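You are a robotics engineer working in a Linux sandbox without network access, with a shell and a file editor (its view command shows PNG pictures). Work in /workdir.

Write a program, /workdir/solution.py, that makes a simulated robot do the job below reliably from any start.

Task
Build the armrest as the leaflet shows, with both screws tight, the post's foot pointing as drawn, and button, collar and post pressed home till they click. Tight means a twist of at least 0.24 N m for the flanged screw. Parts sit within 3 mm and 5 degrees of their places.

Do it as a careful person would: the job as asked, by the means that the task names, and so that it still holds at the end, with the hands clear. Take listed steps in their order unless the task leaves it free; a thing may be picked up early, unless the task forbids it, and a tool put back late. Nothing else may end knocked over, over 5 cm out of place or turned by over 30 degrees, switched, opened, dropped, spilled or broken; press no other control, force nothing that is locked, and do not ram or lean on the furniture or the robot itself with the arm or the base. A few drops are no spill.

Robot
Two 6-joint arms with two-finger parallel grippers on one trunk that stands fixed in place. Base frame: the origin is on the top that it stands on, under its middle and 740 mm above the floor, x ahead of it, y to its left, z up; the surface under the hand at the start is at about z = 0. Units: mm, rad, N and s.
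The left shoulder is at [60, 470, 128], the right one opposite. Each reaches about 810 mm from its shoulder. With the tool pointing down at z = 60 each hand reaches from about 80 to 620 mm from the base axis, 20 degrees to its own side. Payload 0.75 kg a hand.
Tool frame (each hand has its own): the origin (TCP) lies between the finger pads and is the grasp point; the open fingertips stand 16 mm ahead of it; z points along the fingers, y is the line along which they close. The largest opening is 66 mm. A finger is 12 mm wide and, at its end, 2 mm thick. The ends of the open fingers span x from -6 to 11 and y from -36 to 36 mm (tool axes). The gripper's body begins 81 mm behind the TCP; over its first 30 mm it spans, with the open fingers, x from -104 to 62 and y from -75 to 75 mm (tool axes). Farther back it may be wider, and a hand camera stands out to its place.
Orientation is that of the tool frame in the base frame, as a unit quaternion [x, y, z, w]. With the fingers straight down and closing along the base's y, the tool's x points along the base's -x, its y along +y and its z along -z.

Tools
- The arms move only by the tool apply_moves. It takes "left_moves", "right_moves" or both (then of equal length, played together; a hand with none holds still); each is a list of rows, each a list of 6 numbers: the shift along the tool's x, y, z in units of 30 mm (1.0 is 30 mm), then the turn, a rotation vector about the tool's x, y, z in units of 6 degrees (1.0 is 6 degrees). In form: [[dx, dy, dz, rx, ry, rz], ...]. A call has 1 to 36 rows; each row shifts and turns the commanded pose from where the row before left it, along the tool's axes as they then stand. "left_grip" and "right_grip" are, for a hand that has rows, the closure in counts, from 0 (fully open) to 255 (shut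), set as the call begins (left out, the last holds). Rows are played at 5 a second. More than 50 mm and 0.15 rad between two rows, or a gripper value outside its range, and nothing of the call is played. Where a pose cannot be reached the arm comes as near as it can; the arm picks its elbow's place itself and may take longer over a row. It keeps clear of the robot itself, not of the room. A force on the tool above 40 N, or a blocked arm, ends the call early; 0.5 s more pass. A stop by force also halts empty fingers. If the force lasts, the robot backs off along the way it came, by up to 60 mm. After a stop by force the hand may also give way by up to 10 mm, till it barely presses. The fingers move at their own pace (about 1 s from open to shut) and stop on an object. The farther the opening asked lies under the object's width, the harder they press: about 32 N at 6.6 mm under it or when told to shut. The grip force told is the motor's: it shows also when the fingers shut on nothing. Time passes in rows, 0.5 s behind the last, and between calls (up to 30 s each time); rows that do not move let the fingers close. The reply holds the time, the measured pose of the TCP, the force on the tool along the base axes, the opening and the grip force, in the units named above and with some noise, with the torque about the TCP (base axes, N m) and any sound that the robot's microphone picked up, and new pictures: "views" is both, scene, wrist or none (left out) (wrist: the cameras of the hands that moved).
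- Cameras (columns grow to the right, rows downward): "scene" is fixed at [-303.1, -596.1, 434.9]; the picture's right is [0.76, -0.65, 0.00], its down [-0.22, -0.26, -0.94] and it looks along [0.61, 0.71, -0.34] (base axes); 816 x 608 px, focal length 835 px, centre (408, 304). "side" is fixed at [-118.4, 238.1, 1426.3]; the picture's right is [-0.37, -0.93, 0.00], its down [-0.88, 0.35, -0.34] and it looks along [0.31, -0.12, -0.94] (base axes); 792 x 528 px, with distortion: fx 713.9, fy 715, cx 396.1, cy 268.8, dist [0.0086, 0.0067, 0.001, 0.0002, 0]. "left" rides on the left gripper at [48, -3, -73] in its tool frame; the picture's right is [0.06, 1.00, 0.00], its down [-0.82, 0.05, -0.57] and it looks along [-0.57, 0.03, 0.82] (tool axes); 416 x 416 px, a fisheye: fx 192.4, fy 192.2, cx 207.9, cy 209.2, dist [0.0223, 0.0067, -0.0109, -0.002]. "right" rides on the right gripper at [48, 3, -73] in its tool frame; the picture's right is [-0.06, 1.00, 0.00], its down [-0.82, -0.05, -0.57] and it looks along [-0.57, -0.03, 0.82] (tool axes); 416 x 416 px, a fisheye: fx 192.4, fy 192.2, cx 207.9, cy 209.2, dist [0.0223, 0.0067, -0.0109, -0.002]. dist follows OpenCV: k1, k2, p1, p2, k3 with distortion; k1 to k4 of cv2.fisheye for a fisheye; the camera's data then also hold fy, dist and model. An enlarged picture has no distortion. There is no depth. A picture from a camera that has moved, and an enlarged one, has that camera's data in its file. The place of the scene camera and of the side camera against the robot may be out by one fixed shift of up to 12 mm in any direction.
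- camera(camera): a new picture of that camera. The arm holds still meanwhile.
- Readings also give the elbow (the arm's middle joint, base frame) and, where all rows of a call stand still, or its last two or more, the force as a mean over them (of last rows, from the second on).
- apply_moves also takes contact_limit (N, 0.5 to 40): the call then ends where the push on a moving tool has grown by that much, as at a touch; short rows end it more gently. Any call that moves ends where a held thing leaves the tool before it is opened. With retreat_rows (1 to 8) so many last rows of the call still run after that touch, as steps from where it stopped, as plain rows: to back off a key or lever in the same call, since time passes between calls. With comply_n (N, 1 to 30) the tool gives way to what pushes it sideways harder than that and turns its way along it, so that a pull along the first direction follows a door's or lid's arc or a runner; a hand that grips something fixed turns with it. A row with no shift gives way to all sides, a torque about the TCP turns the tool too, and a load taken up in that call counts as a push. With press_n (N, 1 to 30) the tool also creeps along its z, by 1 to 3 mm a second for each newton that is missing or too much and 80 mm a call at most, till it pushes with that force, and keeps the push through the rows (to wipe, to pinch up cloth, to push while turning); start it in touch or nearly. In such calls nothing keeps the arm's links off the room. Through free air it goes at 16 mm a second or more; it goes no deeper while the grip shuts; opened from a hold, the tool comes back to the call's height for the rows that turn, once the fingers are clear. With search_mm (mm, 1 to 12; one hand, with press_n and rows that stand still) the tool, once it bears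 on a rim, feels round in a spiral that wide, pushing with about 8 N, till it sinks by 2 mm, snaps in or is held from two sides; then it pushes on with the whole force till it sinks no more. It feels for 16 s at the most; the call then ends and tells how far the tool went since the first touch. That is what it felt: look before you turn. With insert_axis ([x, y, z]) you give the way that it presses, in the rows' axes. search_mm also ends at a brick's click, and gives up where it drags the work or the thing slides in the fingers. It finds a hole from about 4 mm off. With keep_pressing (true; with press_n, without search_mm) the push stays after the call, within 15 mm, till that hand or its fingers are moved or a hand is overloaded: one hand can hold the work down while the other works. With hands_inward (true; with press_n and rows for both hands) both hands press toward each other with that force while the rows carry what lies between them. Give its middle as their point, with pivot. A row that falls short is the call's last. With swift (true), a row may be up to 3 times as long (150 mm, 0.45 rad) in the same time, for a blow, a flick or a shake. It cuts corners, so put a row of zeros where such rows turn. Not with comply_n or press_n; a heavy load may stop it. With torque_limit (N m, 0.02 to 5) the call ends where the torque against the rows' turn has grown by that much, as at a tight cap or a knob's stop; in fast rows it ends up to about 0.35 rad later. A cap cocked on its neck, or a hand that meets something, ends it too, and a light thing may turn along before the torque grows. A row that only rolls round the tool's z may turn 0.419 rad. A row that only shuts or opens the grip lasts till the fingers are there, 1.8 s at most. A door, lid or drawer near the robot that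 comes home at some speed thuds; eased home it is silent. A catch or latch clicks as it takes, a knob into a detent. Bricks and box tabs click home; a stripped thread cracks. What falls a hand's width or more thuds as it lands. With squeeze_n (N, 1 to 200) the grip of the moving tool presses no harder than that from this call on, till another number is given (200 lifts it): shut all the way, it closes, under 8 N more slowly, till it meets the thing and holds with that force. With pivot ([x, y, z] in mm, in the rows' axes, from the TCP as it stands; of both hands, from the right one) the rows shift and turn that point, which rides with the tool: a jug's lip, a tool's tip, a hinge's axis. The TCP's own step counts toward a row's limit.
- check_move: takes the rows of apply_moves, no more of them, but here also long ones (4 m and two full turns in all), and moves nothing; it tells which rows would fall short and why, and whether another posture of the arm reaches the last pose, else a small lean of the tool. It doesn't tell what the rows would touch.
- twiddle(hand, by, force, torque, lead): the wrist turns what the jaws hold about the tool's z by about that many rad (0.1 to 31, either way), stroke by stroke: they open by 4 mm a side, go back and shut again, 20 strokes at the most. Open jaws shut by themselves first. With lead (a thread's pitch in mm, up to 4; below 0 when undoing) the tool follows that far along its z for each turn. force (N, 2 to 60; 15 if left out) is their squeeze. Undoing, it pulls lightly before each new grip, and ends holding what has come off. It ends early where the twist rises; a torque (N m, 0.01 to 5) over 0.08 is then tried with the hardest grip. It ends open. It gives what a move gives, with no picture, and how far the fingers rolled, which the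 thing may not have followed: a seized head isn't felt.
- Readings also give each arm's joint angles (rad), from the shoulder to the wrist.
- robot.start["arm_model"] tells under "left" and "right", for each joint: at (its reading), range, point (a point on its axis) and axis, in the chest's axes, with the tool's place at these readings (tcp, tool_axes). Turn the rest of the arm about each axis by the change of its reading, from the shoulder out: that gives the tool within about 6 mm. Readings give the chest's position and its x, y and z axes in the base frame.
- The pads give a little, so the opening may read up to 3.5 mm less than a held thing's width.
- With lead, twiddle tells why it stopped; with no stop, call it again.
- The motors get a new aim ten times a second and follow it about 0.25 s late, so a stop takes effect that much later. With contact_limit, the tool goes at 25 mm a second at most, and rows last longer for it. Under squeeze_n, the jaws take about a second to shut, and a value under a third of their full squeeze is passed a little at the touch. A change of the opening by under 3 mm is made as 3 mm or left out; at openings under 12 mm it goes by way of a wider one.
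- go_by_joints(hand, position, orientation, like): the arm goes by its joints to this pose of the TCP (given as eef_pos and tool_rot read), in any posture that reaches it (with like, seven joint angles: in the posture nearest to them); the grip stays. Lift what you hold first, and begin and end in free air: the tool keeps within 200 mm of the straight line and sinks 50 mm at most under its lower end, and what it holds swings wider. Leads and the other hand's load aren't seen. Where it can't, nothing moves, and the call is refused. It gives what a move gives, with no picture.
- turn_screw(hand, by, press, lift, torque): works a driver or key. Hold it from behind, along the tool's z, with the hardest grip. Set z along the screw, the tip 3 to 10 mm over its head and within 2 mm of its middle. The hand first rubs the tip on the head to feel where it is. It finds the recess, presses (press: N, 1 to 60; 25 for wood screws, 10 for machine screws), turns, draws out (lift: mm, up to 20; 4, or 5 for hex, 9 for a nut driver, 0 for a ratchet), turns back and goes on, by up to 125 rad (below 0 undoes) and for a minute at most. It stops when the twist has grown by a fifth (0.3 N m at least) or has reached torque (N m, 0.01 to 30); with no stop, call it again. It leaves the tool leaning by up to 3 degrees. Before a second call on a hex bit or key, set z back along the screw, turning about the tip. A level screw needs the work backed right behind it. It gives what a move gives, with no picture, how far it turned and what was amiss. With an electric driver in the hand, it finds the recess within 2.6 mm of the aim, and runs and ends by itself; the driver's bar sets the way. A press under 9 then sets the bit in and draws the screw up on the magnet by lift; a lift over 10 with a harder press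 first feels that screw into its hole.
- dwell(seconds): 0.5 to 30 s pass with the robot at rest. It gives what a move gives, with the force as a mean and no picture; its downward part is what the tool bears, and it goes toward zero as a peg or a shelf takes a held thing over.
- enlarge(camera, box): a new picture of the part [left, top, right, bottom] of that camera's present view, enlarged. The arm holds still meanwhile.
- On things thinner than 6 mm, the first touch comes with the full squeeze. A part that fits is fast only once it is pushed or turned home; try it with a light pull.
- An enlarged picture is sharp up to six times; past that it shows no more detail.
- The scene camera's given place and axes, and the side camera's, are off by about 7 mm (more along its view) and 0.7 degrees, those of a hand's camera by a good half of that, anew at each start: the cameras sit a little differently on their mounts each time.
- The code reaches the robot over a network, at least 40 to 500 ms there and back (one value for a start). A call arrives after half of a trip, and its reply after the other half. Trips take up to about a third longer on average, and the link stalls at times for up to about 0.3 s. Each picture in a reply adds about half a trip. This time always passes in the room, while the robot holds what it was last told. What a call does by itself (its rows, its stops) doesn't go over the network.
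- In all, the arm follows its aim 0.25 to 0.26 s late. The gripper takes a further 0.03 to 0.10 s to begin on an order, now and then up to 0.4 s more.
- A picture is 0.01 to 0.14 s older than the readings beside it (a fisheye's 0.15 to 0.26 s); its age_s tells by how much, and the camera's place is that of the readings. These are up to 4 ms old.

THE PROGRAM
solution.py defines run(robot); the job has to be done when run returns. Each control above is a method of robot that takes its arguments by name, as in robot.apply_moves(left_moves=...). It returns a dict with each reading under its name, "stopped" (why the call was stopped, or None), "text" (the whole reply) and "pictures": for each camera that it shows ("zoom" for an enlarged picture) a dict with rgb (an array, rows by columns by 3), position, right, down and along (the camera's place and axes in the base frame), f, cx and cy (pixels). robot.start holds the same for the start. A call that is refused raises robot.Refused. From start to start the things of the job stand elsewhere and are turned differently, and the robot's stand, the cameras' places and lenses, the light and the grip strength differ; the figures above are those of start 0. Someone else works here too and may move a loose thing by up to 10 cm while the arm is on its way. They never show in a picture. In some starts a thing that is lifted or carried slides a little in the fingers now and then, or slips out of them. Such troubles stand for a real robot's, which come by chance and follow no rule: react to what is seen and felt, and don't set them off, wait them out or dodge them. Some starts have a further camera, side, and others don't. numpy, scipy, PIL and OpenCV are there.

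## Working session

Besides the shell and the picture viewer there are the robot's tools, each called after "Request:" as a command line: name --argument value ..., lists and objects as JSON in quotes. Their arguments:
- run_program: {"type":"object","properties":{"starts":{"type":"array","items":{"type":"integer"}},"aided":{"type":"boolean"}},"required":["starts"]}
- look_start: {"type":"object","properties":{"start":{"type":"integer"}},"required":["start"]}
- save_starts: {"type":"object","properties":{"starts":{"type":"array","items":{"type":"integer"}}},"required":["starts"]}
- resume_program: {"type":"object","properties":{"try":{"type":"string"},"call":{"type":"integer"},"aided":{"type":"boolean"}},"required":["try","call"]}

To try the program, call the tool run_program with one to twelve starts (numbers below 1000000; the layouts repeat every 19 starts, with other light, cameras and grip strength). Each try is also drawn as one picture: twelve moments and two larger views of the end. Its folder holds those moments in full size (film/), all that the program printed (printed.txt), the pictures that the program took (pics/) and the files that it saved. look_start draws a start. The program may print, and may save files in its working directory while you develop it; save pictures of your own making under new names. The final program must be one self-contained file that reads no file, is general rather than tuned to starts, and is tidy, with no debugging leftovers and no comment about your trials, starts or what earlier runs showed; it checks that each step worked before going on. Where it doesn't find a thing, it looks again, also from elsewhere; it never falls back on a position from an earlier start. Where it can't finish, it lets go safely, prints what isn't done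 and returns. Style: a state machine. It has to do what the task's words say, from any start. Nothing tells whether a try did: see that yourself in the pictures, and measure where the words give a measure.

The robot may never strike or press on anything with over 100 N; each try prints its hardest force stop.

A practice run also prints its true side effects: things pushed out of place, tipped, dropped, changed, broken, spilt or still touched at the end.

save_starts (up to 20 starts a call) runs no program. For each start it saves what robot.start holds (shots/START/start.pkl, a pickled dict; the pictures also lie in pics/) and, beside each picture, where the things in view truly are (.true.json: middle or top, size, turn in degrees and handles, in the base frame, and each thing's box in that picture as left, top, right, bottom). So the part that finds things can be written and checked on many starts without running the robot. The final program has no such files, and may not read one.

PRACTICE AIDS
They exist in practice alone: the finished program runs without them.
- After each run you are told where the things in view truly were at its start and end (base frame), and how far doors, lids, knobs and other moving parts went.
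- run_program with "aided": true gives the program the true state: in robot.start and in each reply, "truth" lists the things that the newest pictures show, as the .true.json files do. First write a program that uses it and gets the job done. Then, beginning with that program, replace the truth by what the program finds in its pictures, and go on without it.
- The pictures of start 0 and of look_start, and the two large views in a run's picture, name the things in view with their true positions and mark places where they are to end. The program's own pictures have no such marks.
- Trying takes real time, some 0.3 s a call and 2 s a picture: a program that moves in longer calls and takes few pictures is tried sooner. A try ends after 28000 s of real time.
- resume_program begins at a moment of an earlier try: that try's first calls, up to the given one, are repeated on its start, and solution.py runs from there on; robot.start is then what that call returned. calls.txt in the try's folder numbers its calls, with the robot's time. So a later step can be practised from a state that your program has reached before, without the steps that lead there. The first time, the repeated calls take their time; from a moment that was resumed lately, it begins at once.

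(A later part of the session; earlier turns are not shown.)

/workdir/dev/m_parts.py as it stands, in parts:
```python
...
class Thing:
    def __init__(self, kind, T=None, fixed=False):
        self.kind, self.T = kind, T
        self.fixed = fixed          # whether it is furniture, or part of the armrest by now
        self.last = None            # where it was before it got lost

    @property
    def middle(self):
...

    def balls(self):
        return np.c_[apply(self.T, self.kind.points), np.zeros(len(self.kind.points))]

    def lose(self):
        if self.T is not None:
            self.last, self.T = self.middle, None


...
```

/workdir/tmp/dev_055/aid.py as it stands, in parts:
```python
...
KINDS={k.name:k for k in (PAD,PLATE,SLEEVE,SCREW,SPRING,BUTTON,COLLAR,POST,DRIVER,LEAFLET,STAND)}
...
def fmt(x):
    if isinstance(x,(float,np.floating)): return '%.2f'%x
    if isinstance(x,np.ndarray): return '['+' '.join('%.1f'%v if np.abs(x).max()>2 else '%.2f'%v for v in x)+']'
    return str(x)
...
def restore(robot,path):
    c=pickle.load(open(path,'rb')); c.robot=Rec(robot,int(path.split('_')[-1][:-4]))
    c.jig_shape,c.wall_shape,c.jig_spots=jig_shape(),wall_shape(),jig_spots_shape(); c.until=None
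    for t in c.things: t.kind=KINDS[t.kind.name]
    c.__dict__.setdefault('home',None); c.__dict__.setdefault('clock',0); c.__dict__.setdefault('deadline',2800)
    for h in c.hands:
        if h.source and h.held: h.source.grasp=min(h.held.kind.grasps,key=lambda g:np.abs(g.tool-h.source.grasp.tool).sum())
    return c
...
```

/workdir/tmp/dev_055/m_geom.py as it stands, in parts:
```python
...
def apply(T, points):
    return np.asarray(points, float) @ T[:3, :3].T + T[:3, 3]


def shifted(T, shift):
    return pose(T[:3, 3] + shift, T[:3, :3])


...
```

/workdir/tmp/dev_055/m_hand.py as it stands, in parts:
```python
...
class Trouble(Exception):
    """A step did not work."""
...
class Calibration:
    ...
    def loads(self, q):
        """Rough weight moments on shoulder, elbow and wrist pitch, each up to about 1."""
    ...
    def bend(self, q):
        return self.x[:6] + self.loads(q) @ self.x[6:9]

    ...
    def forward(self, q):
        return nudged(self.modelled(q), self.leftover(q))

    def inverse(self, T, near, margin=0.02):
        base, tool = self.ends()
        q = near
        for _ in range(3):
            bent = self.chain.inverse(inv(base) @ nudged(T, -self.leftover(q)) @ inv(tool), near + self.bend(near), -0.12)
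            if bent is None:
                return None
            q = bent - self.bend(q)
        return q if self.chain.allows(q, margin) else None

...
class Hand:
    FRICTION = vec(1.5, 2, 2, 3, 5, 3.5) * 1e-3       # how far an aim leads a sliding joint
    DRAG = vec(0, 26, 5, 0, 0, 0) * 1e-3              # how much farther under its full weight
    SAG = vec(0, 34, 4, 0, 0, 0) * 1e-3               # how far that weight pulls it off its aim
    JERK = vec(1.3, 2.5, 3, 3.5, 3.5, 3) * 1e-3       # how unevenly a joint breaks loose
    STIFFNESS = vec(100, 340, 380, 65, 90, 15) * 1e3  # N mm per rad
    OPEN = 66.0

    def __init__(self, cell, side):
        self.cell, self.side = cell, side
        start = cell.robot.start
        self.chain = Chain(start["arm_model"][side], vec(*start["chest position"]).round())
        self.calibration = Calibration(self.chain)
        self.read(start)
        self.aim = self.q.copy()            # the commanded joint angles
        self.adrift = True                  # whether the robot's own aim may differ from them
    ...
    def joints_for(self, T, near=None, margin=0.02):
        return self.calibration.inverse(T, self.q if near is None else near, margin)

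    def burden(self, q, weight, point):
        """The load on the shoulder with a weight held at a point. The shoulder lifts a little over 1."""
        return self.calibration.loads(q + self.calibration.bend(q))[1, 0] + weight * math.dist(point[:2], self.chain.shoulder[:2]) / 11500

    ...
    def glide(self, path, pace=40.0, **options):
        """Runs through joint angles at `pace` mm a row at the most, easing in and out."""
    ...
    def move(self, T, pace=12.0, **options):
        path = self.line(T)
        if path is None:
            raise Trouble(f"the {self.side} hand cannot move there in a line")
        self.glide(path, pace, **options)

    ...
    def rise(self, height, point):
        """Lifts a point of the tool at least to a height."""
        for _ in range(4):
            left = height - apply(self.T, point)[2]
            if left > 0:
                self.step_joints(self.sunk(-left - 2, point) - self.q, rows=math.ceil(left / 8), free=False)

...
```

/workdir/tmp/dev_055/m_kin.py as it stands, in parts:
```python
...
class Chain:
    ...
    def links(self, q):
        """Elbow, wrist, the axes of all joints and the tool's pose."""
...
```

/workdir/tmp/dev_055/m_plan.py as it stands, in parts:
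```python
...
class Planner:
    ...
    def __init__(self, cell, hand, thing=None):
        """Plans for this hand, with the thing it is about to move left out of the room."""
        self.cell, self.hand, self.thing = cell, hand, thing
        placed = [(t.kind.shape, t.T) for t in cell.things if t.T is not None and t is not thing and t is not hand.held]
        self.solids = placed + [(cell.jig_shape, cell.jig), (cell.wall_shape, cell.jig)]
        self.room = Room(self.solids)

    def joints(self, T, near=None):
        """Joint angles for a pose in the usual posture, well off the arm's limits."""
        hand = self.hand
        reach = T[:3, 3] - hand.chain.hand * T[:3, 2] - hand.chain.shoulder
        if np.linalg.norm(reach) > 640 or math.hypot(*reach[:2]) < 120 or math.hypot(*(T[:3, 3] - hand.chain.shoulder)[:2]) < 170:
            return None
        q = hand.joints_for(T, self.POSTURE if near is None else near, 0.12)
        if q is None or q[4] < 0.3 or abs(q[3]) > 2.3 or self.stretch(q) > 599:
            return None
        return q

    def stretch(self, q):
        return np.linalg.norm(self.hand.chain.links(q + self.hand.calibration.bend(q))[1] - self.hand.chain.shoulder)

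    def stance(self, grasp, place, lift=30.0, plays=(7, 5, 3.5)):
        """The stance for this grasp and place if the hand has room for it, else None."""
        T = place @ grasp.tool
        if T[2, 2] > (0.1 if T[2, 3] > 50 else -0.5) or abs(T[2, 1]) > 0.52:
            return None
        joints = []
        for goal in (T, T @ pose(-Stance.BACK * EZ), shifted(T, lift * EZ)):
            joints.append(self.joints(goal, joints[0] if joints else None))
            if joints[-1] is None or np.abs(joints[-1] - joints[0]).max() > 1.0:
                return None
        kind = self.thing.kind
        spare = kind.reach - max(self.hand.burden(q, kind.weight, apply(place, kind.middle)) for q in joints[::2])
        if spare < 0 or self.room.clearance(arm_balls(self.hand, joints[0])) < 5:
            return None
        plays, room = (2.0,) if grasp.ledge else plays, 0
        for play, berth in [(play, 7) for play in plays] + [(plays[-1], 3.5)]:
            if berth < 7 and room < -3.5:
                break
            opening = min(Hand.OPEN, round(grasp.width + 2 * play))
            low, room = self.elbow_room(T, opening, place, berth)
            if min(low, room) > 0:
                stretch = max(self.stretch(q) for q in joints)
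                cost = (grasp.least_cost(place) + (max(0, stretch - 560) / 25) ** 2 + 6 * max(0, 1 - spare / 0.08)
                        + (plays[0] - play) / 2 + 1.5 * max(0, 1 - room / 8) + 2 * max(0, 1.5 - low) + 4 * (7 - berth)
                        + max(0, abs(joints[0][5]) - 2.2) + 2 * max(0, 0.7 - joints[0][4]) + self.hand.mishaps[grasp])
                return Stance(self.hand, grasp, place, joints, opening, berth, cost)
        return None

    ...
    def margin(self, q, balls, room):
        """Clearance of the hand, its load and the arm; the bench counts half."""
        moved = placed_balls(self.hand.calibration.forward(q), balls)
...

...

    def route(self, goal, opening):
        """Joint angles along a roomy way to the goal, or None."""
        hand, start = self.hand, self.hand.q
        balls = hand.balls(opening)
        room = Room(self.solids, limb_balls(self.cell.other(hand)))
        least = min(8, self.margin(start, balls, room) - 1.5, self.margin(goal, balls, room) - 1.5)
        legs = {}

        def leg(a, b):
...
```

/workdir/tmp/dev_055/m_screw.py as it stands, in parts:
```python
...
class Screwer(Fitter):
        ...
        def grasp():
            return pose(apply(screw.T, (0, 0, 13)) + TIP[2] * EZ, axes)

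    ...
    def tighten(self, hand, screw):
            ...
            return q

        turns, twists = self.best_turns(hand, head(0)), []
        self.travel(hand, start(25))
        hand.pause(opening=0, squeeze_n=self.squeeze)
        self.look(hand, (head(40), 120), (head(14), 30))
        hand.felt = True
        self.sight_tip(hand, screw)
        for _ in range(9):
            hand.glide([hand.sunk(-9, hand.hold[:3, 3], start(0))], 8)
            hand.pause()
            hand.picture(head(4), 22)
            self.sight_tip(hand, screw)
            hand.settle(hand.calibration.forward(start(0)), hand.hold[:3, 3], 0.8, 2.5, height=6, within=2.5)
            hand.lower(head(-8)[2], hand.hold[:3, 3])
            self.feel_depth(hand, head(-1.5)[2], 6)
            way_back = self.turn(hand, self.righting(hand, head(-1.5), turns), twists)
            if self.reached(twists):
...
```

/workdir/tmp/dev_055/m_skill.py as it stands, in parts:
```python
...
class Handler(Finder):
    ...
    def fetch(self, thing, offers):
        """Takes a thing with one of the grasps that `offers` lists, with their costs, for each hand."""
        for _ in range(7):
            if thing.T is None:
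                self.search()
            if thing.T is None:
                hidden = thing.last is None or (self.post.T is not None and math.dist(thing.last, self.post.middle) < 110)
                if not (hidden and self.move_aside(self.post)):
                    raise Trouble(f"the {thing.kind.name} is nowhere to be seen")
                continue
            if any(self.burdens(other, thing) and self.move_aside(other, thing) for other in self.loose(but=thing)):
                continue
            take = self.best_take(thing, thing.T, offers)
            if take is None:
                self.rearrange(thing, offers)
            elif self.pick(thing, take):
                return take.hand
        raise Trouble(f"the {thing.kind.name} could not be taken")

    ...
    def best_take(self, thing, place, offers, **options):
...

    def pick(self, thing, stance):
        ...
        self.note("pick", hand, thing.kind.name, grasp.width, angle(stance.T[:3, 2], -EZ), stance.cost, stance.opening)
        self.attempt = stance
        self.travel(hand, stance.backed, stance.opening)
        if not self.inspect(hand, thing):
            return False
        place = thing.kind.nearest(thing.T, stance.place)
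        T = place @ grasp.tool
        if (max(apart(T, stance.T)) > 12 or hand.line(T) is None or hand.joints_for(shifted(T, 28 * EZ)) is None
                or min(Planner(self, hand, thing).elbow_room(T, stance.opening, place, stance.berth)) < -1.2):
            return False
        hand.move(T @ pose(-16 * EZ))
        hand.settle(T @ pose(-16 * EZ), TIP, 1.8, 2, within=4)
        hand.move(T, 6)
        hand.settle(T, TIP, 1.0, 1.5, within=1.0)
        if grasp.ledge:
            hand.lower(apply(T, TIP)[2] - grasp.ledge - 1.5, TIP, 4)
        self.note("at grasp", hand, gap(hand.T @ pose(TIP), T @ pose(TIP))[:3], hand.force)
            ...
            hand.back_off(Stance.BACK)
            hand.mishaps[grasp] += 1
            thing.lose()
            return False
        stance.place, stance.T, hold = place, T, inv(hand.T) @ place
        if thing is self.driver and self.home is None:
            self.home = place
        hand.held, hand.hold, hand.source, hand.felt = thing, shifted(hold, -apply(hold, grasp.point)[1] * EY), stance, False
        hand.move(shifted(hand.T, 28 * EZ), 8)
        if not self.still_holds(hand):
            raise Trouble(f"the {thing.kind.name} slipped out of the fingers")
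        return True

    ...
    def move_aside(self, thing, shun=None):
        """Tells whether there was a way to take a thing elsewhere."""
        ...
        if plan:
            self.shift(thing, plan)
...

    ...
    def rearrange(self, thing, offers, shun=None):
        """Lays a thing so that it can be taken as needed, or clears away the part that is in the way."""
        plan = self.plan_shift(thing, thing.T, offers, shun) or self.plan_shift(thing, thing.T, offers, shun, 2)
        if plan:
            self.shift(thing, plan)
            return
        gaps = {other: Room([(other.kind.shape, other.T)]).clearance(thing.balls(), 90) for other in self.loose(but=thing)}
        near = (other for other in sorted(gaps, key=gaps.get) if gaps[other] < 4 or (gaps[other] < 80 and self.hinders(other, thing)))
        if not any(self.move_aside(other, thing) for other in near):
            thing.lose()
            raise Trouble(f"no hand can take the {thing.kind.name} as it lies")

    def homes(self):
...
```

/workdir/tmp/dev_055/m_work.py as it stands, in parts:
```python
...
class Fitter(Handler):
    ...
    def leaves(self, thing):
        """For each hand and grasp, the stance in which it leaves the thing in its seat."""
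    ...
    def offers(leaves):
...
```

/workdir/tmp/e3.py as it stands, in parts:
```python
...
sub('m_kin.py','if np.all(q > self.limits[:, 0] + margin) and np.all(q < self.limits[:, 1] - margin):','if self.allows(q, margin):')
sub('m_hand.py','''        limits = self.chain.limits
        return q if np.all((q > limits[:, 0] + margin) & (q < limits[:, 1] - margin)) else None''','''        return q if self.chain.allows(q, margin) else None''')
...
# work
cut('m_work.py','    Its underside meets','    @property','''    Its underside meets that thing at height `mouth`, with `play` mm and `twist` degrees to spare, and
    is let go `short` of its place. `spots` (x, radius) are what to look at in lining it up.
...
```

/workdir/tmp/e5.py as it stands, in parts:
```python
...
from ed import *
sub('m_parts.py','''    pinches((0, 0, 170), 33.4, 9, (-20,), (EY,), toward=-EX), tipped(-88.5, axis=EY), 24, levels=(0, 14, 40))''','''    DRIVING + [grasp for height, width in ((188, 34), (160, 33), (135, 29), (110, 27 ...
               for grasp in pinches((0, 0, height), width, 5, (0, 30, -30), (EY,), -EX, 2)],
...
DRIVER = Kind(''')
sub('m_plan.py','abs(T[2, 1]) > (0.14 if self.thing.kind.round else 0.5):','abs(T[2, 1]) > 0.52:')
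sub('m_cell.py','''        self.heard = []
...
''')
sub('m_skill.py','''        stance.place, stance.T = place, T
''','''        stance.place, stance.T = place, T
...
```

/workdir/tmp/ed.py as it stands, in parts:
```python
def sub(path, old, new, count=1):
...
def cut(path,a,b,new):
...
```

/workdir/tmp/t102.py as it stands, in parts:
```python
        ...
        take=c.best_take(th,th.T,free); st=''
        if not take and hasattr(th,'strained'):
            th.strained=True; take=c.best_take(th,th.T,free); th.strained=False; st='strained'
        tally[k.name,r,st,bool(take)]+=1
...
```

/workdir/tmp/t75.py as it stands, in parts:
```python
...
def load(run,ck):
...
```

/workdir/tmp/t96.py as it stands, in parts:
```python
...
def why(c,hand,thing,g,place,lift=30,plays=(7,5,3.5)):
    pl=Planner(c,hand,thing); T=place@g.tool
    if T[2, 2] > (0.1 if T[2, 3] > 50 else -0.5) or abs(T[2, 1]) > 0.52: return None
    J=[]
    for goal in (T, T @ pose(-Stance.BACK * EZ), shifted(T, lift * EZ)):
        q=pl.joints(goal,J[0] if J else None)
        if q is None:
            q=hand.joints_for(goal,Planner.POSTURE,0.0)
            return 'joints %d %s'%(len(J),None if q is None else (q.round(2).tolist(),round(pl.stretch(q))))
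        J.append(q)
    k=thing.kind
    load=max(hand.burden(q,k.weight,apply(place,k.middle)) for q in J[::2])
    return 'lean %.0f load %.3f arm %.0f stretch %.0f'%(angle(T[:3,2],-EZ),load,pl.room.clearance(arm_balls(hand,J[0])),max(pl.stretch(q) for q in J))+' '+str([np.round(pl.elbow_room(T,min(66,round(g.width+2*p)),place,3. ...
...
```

```bash
cd /workdir; grep -n "spr\|TROUBLE\|checkpoint\|out of reach" runs/055_start50/log.txt | cut -c1-190 | head -60; cat tmp/o1.txt tmp/o2.txt | grep -v "screw 1\|^\[" | sort -k2,3
```

```text
15:34 45s examine l [283.8 281.7 10.0] 4.00 scr0:1.93 scr2:1.56 scr1:1.28 spr0:0.82 ERR [0.26 -0.42 -1.18] yaw -22 tilt 0 z 0.0 #5
17:39 56s examine r [125.8 -78.0 10.0] 4.00 col0:1.82 spr1:1.10 col1:1.00 spr0:0.78 ERR [-0.98 1.11 -2.00] yaw 155 tilt 0 z 0.0 #6
19:43 63s examine r [468.5 -9.7 10.0] 3.00 scr0:2.06 scr1:1.80 scr2:1.64 spr0:0.99 ERR [0.04 0.49 -0.87] yaw 66 tilt 0 z 0.0 #7
23:52 80s examine l [472.6 38.1 10.0] 4 spr1:1.20 spr0:0.97 scr1:0.87 scr2:0.78 ERR [-2.7 0.6 1.2] yaw 90 tilt 90 z -1.0 #9
25:56 86s examine l [472.6 38.1 10.0] 4 spr1:1.29 spr1:1.25 spr0:1.03 spr0:0.97 ERR [-0.13 -0.19 -1.86] yaw 90 tilt 90 z -1.0 #10
33:73 114s examine r [490.0 -232.4 10.0] 2.47 spr0:0.66 but2:0.55 spr1:0.36 scr1:0.27 ERR [10.3 -302.3 8.1] yaw 90 tilt 90 z -1.0 #14
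37:checkpoint 77 ARRANGE real 250 cpu 39
49:107 166s examine r [355.0 -350.0 10.0] 2.00 spr1:1.15 scr0:0.87 scr1:0.87 scr2:0.59 ERR [-125.3 -382.6 1.0] yaw 90 tilt 90 z -1.0 #18
51:111 171s examine r [355.0 -350.0 10.0] 2.00 spr1:1.33 spr1:0.77 spr0:0.71 scr0:0.71 ERR [-139.2 -386.0 1.6] yaw 90 tilt 90 z -1.0 #19
53:115 178s examine r [263.6 -368.1 10.0] 3.99 col0:1.37 spr1:1.14 col2:1.05 col1:0.88 ERR [140.3 -268.8 -2.1] yaw 155 tilt 0 z 0.0 #20
55:119 184s examine r [263.6 -368.1 10.0] 3.99 col0:1.09 col0:1.07 spr1:1.07 spr1:1.01 ERR [143.9 -273.2 -0.0] yaw 155 tilt 0 z 0.0 #21
57:123 192s examine r [263.6 -368.1 10.0] 3.99 col0:0.99 spr1:0.98 col0:0.98 spr1:0.89 ERR [143.9 -273.2 -0.0] yaw 155 tilt 0 z 0.0 #22
59:127 200s examine r [364.4 -210.0 10.0] 4 scr0:2.13 scr1:1.87 scr2:1.75 spr0:1.22 ERR [0.42 0.19 -0.92] yaw 57 tilt 0 z 0.0 #23
62:131 TROUBLE ARRANGE m_hand.Trouble: no hand can take the spring as it lies ['step', 'do_arrange', 'keep_in_reach', 'rearrange']
81:186 290s examine l [472.7 34.7 10.0] 4 spr1:1.16 scr1:0.82 spr0:0.79 scr2:0.75 ERR [-2.0 -0.3 -0.6] yaw 90 tilt 90 z -1.0 #29
83:190 295s examine l [472.7 34.7 10.0] 4 spr1:1.28 spr1:1.26 spr0:0.90 scr1:0.90 ERR [-2.1 0.9 1.7] yaw 90 tilt 90 z -1.0 #30
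85:checkpoint 190 PLATE real 493 cpu 92
104:checkpoint 225 SLEEVE real 550 cpu 96
128:checkpoint 269 INSERT real 632 cpu 101
164:checkpoint 335 RUN_DOWN real 737 cpu 109
229:520 TROUBLE RUN_DOWN m_hand.Stopped: the left hand was stopped: out of reach ['step', 'do_run_down', 'run_down', 'pause', 'traced', 'send']
231:checkpoint 523 TIGHTEN real 1285 cpu 112
264:checkpoint 589 STOW real 1410 cpu 119
272:checkpoint 605 SPRING real 1437 cpu 122
273:605 959s pick l spring 11 15.17 2.57 25
275:610 975s inspect l spring sh 0.54 n 55 sc 1.31 moved [0.47 -0.87 -1.55 0.00 1.43 -0.69] p [471.3 39.4 5.1] tilt 89 ERR [-1.59 -0.00 0.12] yaw 90 tilt 90 z -1.0 #80
281:636 1003s examine l [471.9 41.4 10.0] 2.00 spr1:1.24 spr0:0.88 ERR [-1.0 -1.9 -2.7] yaw 90 tilt 90 z -1.0 #81
283:640 1007s examine l [471.9 41.4 10.0] 2.00 spr1:1.34 spr1:1.33 spr0:0.86 spr0:0.81 ERR [-1.0 -1.9 -2.7] yaw 90 tilt 90 z -1.0 #82
284:640 TROUBLE SPRING m_hand.Trouble: no hand can take the spring as it lies ['step', 'do_spring', 'mount', 'set_in', 'fetch', 'rearrange']
288:654 1023s examine l [472.5 41.0 10.0] 2.00 spr1:1.20 spr0:0.92 ERR [-2.6 2.1 2.5] yaw 90 tilt 90 z -1.0 #83
290:658 1027s examine l [472.5 41.0 10.0] 2.00 spr1:1.29 spr1:1.25 spr0:0.89 spr0:0.84 ERR [-2.6 2.1 2.5] yaw 90 tilt 90 z -1.0 #84
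291:658 1027s pick l spring 11 15.04 2.26 25
293:662 1038s inspect l spring sh 0.56 n 70 sc 1.30 moved [1.2 -2.7 -3.8 0.1 -2.8 -2.6] p [471.6 38.8 3.7] tilt 88 ERR [-1.37 -0.56 -1.28] yaw 90 tilt 90 z -1.0 #85
294:662 TROUBLE SPRING m_hand.Trouble: no hand can take the spring as it lies ['step', 'do_spring', 'mount', 'set_in', 'fetch', 'rearrange']
298:676 1056s examine l [471.9 41.1 10.0] 2.00 spr1:1.28 spr0:0.94 ERR [-0.55 0.84 0.99] yaw 90 tilt 90 z -1.0 #86
300:680 1061s examine l [471.9 41.1 10.0] 2.00 spr1:1.38 spr1:1.36 spr0:0.84 spr0:0.84 ERR [-0.55 0.84 0.99] yaw 90 tilt 90 z -1.0 #87
301:680 1061s pick l spring 11 15.10 6.03 21
303:684 1072s inspect l spring sh 0.53 n 66 sc 1.32 moved [-0.2 -0.7 -1.1 0.0 2.8 -1.0] p [472.2 39.6 4.9] tilt 91 ERR [-0.77 0.19 -0.08] yaw 90 tilt 90 z -1.0 #88
307:701 1093s hold l spring sh 0.69 n 31 sc 0.00 moved [0.2 -0.5 0.1 2.3 0.1 0.9] p [230.4 90.4 33.6] tilt 88 ERR [0.67 -1.13 -0.42] yaw -179 tilt 89 z 26.0 #89
308:704 1098s put l spring [-0.28 -0.17 -0.36] [0.3 -0.3 2.3]
312:718 1111s examine l [226.6 91.7 10.0] 2.00 spr1:1.41 spr0:1.06 ERR [-1.0 -0.8 -3.1] yaw 179 tilt 90 z -1.0 #90
314:722 1116s examine l [226.6 91.7 10.0] 2.00 spr1:1.37 spr1:1.30 spr0:0.97 spr0:0.95 ERR [-1.0 -0.8 -3.1] yaw 179 tilt 90 z -1.0 #91
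315:722 1116s pick r spring 11 0.75 3.66 25
317:727 1133s inspect r spring sh 0.48 n 60 sc 1.16 moved [1.3 5.0 2.5 -0.4 0.0 2.3] p [226.1 94.8 5.4] tilt 90 ERR [0.4 4.2 -0.6] yaw 179 tilt 90 z -1.0 #92
321:738 1146s hold r spring sh 0.82 n 55 sc 0.00 moved [-0.4 0.7 -7.3 2.3 1.4 -1.1] p [200.2 -150.2 27.3] tilt 93 ERR [-2.4 3.3 -7.7] yaw -150 tilt 90 z 29.0 #93
322:740 1150s put r spring [-1.05 0.84 -1.05] [-0.9 -2.4 1.3]
328:758 1168s examine r [202.5 -156.1 10.0] 3.00 spr1:1.27 spr0:1.24 ERR [-0.22 1.50 0.04] yaw -150 tilt 90 z -1.0 #95
330:762 1173s examine r [202.5 -156.1 10.0] 3.00 spr1:1.28 spr1:1.22 spr0:1.04 spr0:0.94 ERR [0.71 0.88 -0.83] yaw -150 tilt 90 z -1.0 #96
331:762 1173s pick r spring 11 41.53 14.42 25
333:766 1180s inspect r spring sh 0.52 n 65 sc 1.23 moved [-0.38 1.01 0.50 -0.98 -0.72 1.44] p [201.9 -151.6 4.7] tilt 92 ERR [0.32 1.89 -0.33] yaw -150 tilt 90 z -1.0 #97
339:776 1196s hold r spring sh 0.74 n 48 sc 0.00 moved [0.53 0.90 0.78 0.88 -0.32 -0.02] p [394.4 -60.7 104.8] tilt 1 ERR [0.09 1.17 0.83] yaw 12 tilt 179 z 91.0 #99
341:779 1200s hold r spring sh 0.64 n 41 sc 0.00 moved [-0.4 0.2 0.6 2.8 3.0 0.0] p [392.3 -58.2 85.0] tilt 4 ERR [-0.01 1.69 1.99] yaw 12 tilt 179 z 70.0 #101
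344:791 1211s confirm r spring sh 0.78 n 49 sc 0.00 moved [0.1 1.1 -1.6 -2.1 0.8 -0.0] p [391.0 -58.4 62.5] tilt 2 ERR [-2.3 1.5 -1.5] yaw 11 tilt 180 z 51.0 #102
346:791 1211s refit r spring sh 0.59 n 39 sc 0.00 moved [2.7 -0.8 -0.1 -0.0 -0.0 -0.0] p [393.6 -60.3 64.1] tilt 0 ERR [0.29 -0.40 0.06] yaw 11 tilt 180 z 51.0 #103
348:checkpoint 791 BUTTON real 1775 cpu 173
367:checkpoint 823 COLLAR real 1838 cpu 177
392:checkpoint 858 POST real 1899 cpu 180
421:checkpoint 904 CLEAR real 1975 cpu 182
423:checkpoint 905 DONE real 1979 cpu 183
16 button 0 [501.3 -34.9] jig [156.3 -69.9] axis 0 clear 4 loose 4 dist [671, 620]
1 collar 0 [532.7 -39.4] jig [137.7 -74.4] axis 0 clear 15 loose 15 dist [695, 639]
13 screw 0 [474.0 -7.8] jig [79.0 7.2] axis 0 clear 4 loose 53 dist [632, 620]
16 screw 0 [439.1 23.8] jig [94.1 -11.2] axis 0 clear 8 loose 8 dist [586, 623]
16 screw 0 [506.7 -12.1] jig [161.7 -47.1] axis 0 clear 16 loose 16 dist [657, 640]
16 screw 0 [514.5 4.2] jig [169.5 -30.8] axis 0 clear 8 loose 25 dist [651, 657]
4 screw 0 [160.1 362.9] jig [-134.9 377.9] axis 0 clear 25 loose 99 dist [147, 839]
12 spring 1 [485.7 -10.0] jig [90.7 5.0] axis -154 clear 12 loose 99 dist [642, 627]
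12 spring 1 [562.6 -10.7] jig [167.6 4.3] axis 105 clear 8 loose 99 dist [695, 681]
6 spring 1 [473.1 -113.9] jig [78.1 -98.9] axis -75 clear 4 loose 55 dist [715, 545]
9 spring 1 [452.2 23.0] jig [107.2 -62.0] axis -135 clear 6 loose 6 dist [595, 630]
```

```bash
cd /workdir/tmp; cat > e1.py <<'E'
from ed import *
sub('m_parts.py','''        self.last = None            # where it was before it got lost
''','''        self.last = None            # where it was before it got lost
        self.daring = 0             # by how many steps the margins are cut, since no hand can take it otherwise
''')
sub('m_plan.py','''        self.cell, self.hand, self.thing = cell, hand, thing
''','''        self.cell, self.hand, self.thing = cell, hand, thing
        self.daring = thing.daring if thing else 0
''')
sub('m_plan.py','''self.stretch(q) > 599:''','''self.stretch(q) > 599 + 1.5 * self.daring:''')
sub('m_plan.py','''        if spare < 0 or self.room''','''        if spare < -0.04 * self.daring or self.room''')
sub('m_plan.py','''            if min(low, room) > 0:''','''            if min(low, room) > -0.8 * self.daring:''')
sub('m_plan.py','''    def route(self, goal, opening):''','''    def hoist(self):
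        """Joint angles that lift a load too heavy for the shoulder: the elbow raises it, then the wrist draws it in."""
        hand, path = self.hand, [self.hand.q]
        bent, (_, shoulder, elbow, _, wrist, _) = hand.q + hand.calibration.bend(hand.q), np.eye(6)
        for turn in np.linspace(0, min(0.32, bent[2] - hand.chain.crank - 0.15), 6)[1:]:
            rise = hand.chain.links(bent - turn * elbow)[1] - hand.chain.links(bent)[1]
            q = hand.joints_for(shifted(hand.T, rise), path[-1])
            if q is not None:
                path.append(q + (hand.q - q) * shoulder)
        while hand.burden(path[-1]) > Hand.LIFTS - 0.03 and path[-1][4] < 2:
            path.append(path[-1] + 0.08 * wrist)
        return path

    def route(self, goal, opening):''')
sub('m_plan.py','''max(self.hand.burden(q, kind.weight, apply(place, kind.middle)) for q in joints[::2])''','''max(self.hand.burden(q, kind, inv(grasp.tool)) for q in joints[::2])''')
cut('m_hand.py','    def burden(self','    def balls(self','''    def burden(self, q, kind=None, hold=None):
        """The load on the shoulder, with the part in the fingers or with one of this kind that is held so."""
        kind, hold = (kind, hold) if kind else (self.held.kind, self.hold)
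        lever = math.dist(apply(self.calibration.forward(q) @ hold, kind.middle)[:2], self.chain.shoulder[:2])
        return self.calibration.loads(q + self.calibration.bend(q))[1, 0] + kind.weight * lever / 11500

''')
sub('m_hand.py','''    OPEN = 66.0
''','''    LIFTS = 1.02                                      # the greatest burden that the shoulder can raise
    OPEN = 66.0
''')
sub('m_skill.py','''        hand.move(shifted(hand.T, 28 * EZ), 8)
        if not self.still_holds''','''        thing.daring = 0
        if hand.burden(hand.q) > Hand.LIFTS:
            hand.glide(Planner(self, hand).hoist(), 9, free=False)
        else:
            hand.move(shifted(hand.T, 28 * EZ), 8)
        if not self.still_holds''')
sub('m_skill.py','''stance.berth)) < -1.2):''','''stance.berth)) < -1.2 - 0.8 * thing.daring):''')
sub('m_skill.py','''        if not any(self.move_aside(other, thing) for other in near):
            thing.lose()
            raise Trouble(f"no hand can take the {thing.kind.name} as it lies")
''','''        if any(self.move_aside(other, thing) for other in near):
            return
        if thing.daring == 2:
            thing.lose()
            raise Trouble(f"no hand can take the {thing.kind.name} as it lies")
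        thing.daring += 1
''')
sub('m_skill.py','''        for _ in range(7):
            if thing.T is None:''','''        for _ in range(9):
            if thing.T is None:''')
sub('m_work.py','''        for _ in range(3):
            with self.foreseen''','''        for _ in range(4):
            with self.foreseen''')
sub('aid.py','''    for t in c.things: t.kind=KINDS[t.kind.name]
''','''    for t in c.things: t.kind=KINDS[t.kind.name]; t.__dict__.setdefault('daring',0)
''')
E
python e1.py; sed -i 's/for t in c.things: t.kind=KINDS\[t.kind.name\]/for t in c.things: t.kind=KINDS[t.kind.name]; t.__dict__.setdefault("daring",0)/' t75.py; sed -i 's/hand.burden(q,k.weight,apply(place,k.middle))/hand.burden(q,k,inv(g.tool))/' t96.py; sed -i "s/if not take and hasattr(th,'strained'):/if not take:/; s/th.strained=True/th.daring=2/; s/th.strained=False/th.daring=0/" t102.py
cat > t103.py <<'E'
from t96 import *
for run,ck in (('055_start55',644),('055_start56',147)):
    c=load(run,ck); c.note=lambda *a:None; s=c.post; s.daring=1
    for p in list(c.seats)[:-1]: p.T=c.seats[p].T
    c.hands[0].q=c.hands[0].joints_for(c.PARKED['left'],Planner.POSTURE)
    L=c.leaves(s); take=c.best_take(s,s.T,c.offers(L)); h=take.hand
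    print(run,h.side,take.grasp.point,take.cost,take.q.round(2).tolist())
    h.q=take.q; h.held=s; h.hold=inv(take.grasp.tool); pl=Planner(c,h)
    path=pl.hoist()
    for q in path: print(q.round(2).tolist(),'%.3f'%h.burden(q),'margin %.1f'%pl.margin(q,h.balls(20),pl.room),fmt(h.calibration.forward(q)[:3,3]))
    h.q=path[-1]; R=Planner(c,h).route(L[h][take.grasp].lifted,20)
    for q in R[::2]: print('   ',q.round(2).tolist(),'%.3f'%h.burden(q),'margin %.1f'%pl.margin(q,h.balls(20),pl.room),fmt(h.calibration.forward(q)[:3,3]))
E
python t103.py; ls ../tmp/*resume* ../tmp/*sol*.py 2>/dev/null
```

```text
055_start55 right [  0.   0. 111.] 22.044049021470123 [0.52, 0.86, 0.94, 0.52, 1.24, -1.14]
[0.52, 0.86, 0.94, 0.52, 1.24, -1.14] 1.033 margin -1.2 [513.6 -95.5 32.2]
[0.52, 0.86, 0.88, 0.51, 1.3, -1.11] 1.038 margin 4.7 [516.9 -93.6 51.0]
[0.52, 0.86, 0.81, 0.51, 1.35, -1.08] 1.042 margin 7.2 [519.2 -92.2 70.0]
[0.52, 0.86, 0.75, 0.5, 1.41, -1.05] 1.045 margin 21.0 [520.4 -91.5 89.2]
[0.52, 0.86, 0.69, 0.5, 1.47, -1.02] 1.045 margin 35.0 [520.6 -91.4 108.4]
[0.52, 0.86, 0.62, 0.5, 1.52, -0.99] 1.043 margin 35.0 [519.7 -92.0 127.5]
[0.52, 0.86, 0.62, 0.5, 1.6, -0.99] 1.029 margin 35.0 [506.0 -100.0 126.3]
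[0.52, 0.86, 0.62, 0.5, 1.68, -0.99] 1.015 margin 35.0 [492.5 -108.5 126.2]
[0.52, 0.86, 0.62, 0.5, 1.76, -0.99] 1.001 margin 35.0 [479.4 -117.5 127.2]
[0.52, 0.86, 0.62, 0.5, 1.84, -0.99] 0.987 margin 35.0 [466.7 -126.9 129.4]
    [0.53, 0.84, 0.64, 0.51, 1.82, -0.92] 0.987 margin 35.0 [465.0 -121.3 133.1]
    [0.54, 0.82, 0.67, 0.52, 1.78, -0.79] 0.988 margin 35.0 [461.4 -110.4 140.6]
    [0.56, 0.79, 0.7, 0.54, 1.74, -0.65] 0.987 margin 35.0 [457.4 -99.6 148.4]
    [0.57, 0.76, 0.73, 0.56, 1.69, -0.51] 0.987 margin 35.0 [453.2 -89.2 156.5]
    [0.59, 0.73, 0.75, 0.58, 1.65, -0.37] 0.986 margin 35.0 [448.7 -79.0 164.7]
    [0.6, 0.7, 0.78, 0.59, 1.61, -0.23] 0.984 margin 35.0 [444.0 -69.2 173.2]
    [0.61, 0.67, 0.81, 0.61, 1.56, -0.09] 0.981 margin 35.0 [439.0 -59.7 181.9]
    [0.63, 0.64, 0.84, 0.63, 1.52, 0.05] 0.978 margin 35.0 [433.8 -50.7 190.8]
    [0.64, 0.62, 0.87, 0.64, 1.48, 0.19] 0.974 margin 35.0 [428.4 -42.0 199.9]
    [0.66, 0.59, 0.9, 0.66, 1.43, 0.33] 0.970 margin 35.0 [422.8 -33.7 209.0]
    [0.67, 0.56, 0.93, 0.68, 1.39, 0.47] 0.964 margin 35.0 [417.0 -25.9 218.4]
    [0.68, 0.53, 0.96, 0.7, 1.35, 0.6] 0.958 margin 35.0 [411.1 -18.6 227.8]
    [0.7, 0.5, 0.99, 0.71, 1.3, 0.74] 0.952 margin 35.0 [405.0 -11.7 237.3]
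    [0.71, 0.47, 1.02, 0.73, 1.26, 0.88] 0.944 margin 35.0 [398.8 -5.3 246.9]
    [0.73, 0.45, 1.05, 0.75, 1.22, 1.02] 0.936 margin 35.0 [392.5 0.5 256.5]
    [0.74, 0.42, 1.08, 0.77, 1.17, 1.16] 0.927 margin 35.0 [386.2 5.9 266.2]
    [0.75, 0.39, 1.11, 0.78, 1.13, 1.3] 0.917 margin 35.0 [379.7 10.7 275.8]
    [0.77, 0.36, 1.14, 0.8, 1.09, 1.44] 0.907 margin 35.0 [373.3 14.9 285.4]
    [0.78, 0.33, 1.17, 0.82, 1.04, 1.58] 0.896 margin 35.0 [366.8 18.6 295.0]
    [0.8, 0.3, 1.2, 0.83, 1.0, 1.72] 0.884 margin 35.0 [360.3 21.7 304.4]
    [0.81, 0.28, 1.23, 0.85, 0.96, 1.86] 0.872 margin 35.0 [353.9 24.3 313.8]
    [0.82, 0.25, 1.26, 0.87, 0.91, 1.99] 0.860 margin 35.0 [347.5 26.3 323.1]
    [0.84, 0.22, 1.29, 0.89, 0.87, 2.13] 0.847 margin 35.0 [341.1 27.8 332.2]
    [0.84, 0.22, 1.36, 0.94, 0.82, 2.05] 0.848 margin 35.0 [341.2 28.5 310.0]
    [0.84, 0.22, 1.43, 0.99, 0.78, 1.98] 0.847 margin 29.1 [341.1 27.8 287.2]
../tmp/devsol.py
../tmp/sol_008.pyTraceback (most recent call last):
  File "/workdir/tmp/t103.py", line 6, in <module>
    L=c.leaves(s); take=c.best_take(s,s.T,c.offers(L)); h=take.hand
                        ~~~~~~~~~~~^^^^^^^^^^^^^^^^^^^
  File "/workdir/dev/m_skill.py", line 96, in best_take
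    takes = [Planner(self, hand, thing).cheapest(costs, thing.kind.alike(place), **options) for hand, costs in offers.items()]
                                                        ~~~~~~~~~~~~~~~~^^^^^^^
  File "/workdir/dev/m_parts.py", line 57, in alike
    return [T @ twin for twin in self.twins]
            ~~^~~~~~
ValueError: matmul: Input operand 0 does not have enough dimensions (has 0, gufunc core with signature (n?,k),(k,m?)->(n?,m?) requires 1)
```

```bash
cd /workdir/tmp; sed -i "s/('055_start56',147)/('055_start56',61)/; s/for q in R\[::2\]/for q in R[:12:3]/" t103.py; python t103.py | tail -16; cd ..; cat > tmp/res.sh <<'E'
#!/bin/bash
# res.sh RUN CK : writes a solution.py that resumes from that checkpoint
cat > /workdir/solution.py <<F
import sys; sys.path.insert(0,'/workdir/dev')
from aid import *
def run(robot):
    c=restore(robot,'/workdir/runs/$1/ck_$2.pkl'); $3
    c.run()
F
E
chmod +x tmp/res.sh; tmp/res.sh 055_start55 644; cat solution.py
```

```text
    [0.59, 0.72, 0.77, 0.58, 1.63, -0.3] 0.985 margin 35.0 [446.4 -74.1 169.0]
055_start56 right [  0.   0. 122.] 25.168990617656057 [0.52, 0.95, 0.72, 0.29, 1.41, -1.0]
[0.52, 0.95, 0.72, 0.29, 1.41, -1.0] 1.064 margin -1.1 [544.7 -115.0 32.3]
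[0.52, 0.95, 0.66, 0.29, 1.47, -0.98] 1.066 margin 8.5 [545.9 -114.3 51.4]
[0.52, 0.95, 0.6, 0.29, 1.53, -0.96] 1.066 margin 18.1 [546.0 -114.2 70.6]
[0.52, 0.95, 0.53, 0.29, 1.59, -0.94] 1.064 margin 27.6 [545.1 -114.8 89.8]
[0.52, 0.95, 0.47, 0.29, 1.65, -0.92] 1.061 margin 35.0 [543.1 -115.9 108.8]
[0.52, 0.95, 0.41, 0.29, 1.72, -0.91] 1.056 margin 35.0 [540.1 -117.6 127.6]
[0.52, 0.95, 0.41, 0.29, 1.8, -0.91] 1.042 margin 35.0 [526.7 -126.3 127.3]
[0.52, 0.95, 0.41, 0.29, 1.88, -0.91] 1.028 margin 35.0 [513.6 -135.3 128.2]
[0.52, 0.95, 0.41, 0.29, 1.96, -0.91] 1.014 margin 35.0 [500.7 -144.5 130.3]
[0.52, 0.95, 0.41, 0.29, 2.04, -0.91] 1.000 margin 35.0 [488.3 -153.9 133.6]
    [0.53, 0.93, 0.44, 0.32, 2.0, -0.84] 1.001 margin 35.0 [486.0 -146.4 136.6]
    [0.54, 0.87, 0.53, 0.41, 1.91, -0.63] 1.000 margin 35.0 [477.9 -124.1 147.0]
    [0.55, 0.81, 0.62, 0.49, 1.81, -0.43] 0.998 margin 35.0 [468.7 -102.6 159.2]
    [0.56, 0.75, 0.72, 0.58, 1.71, -0.22] 0.993 margin 35.0 [458.8 -82.5 173.0]
import sys; sys.path.insert(0,'/workdir/dev')
from aid import *
def run(robot):
    c=restore(robot,'/workdir/runs/055_start55/ck_644.pkl'); 
    c.run()
```

Request:
resume_program --try "055_start55" --call 644 --aided true

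```text
start 55: the program ran to its end; ended at 1187 s after 42 calls; force stops 0; side effects: none; picture: runs/056_start55/film.png
truly, at the start (base frame, mm): backing plate middle [335.0, 240.0, 24.0], turned 0.0 degrees; arm sleeve middle [360.0, 360.0, 50.0], turned 161.0 degrees; button spring middle [226.0, -84.0, 13.0], turned -170.0 degrees; flanged screw middle [268.0, 136.0, 9.0], turned -17.0 degrees; flanged screw middle [152.0, 136.0, 9.0], turned -168.0 degrees; height button middle [513.0, -217.0, 11.0], turned -42.0 degrees; guide collar middle [153.0, -214.0, 9.0], turned 99.0 degrees; arm post middle [480.0, -63.0, 29.0], turned 12.0 degrees; arm pad middle [345.0, 35.0, 31.0], turned -90.0 degrees; cross screwdriver middle [456.0, -301.0, 15.0], turned 12.0 degrees; leaflet middle [619.0, 101.0, 133.0], turned -87.0 degrees
truly, at the end (base frame, mm): backing plate middle [345.0, 36.0, 40.0], turned -90.0 degrees; arm sleeve middle [344.0, 36.0, 92.0], turned -90.0 degrees; button spring middle [344.0, -17.0, 64.0], turned -171.0 degrees; flanged screw middle [344.0, -49.0, 47.0], turned 30.0 degrees; flanged screw middle [345.0, 121.0, 47.0], turned -90.0 degrees; height button middle [344.0, -17.0, 70.0], turned 120.0 degrees; guide collar middle [344.0, 36.0, 139.0], turned 90.0 degrees; arm post middle [381.0, 36.0, 129.0], turned -90.0 degrees; cross screwdriver middle [454.0, -306.0, 15.0], turned 10.0 degrees; insulating tape middle [635.0, 515.0, 10.0], turned -90.0 degrees; arm pad middle [345.0, 36.0, 31.0], turned -90.0 degrees; leaflet middle [620.0, 102.0, 133.0], turned -87.0 degrees; marker pen middle [655.0, -405.0, 9.0], turned -105.0 degrees
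The armrest is built.
```

```bash
cd /workdir && python build.py solution.py && wc -l solution.py && python -c "import solution; print('ok')" && cp solution.py tmp/built_057.py && cat build.py && ls runs | tail -5
```

```text
3043 lines; longest 157
3042 solution.py
ok
"""Joins dev/m_*.py into one file: build.py OUT"""
import re, sys, ast
ORDER='geom vision kin shapes hand parts plan cell find move stock skill work screw job'.split()
head=open('/workdir/dev/header.txt').read()
out=[]
for name in ORDER:
    lines=open(f'/workdir/dev/m_{name}.py').read().split('\n')
    lines=[l for l in lines if not re.match(r'from m_\w+ import \*',l) and not l.strip().startswith('self.note(') and not l.strip().startswith('self.cell.note(')]
    out.append('\n'.join(lines).strip('\n'))
text=head+'\n\n\n'.join(out)+'\n'
ast.parse(text)
assert '.note(' not in text
open(sys.argv[1],'w').write(text)
print(len(text.split('\n')),'lines; longest',max(map(len,text.split('\n'))))
055_start56
055_start57
055_start58
055_start60
056_start55
```

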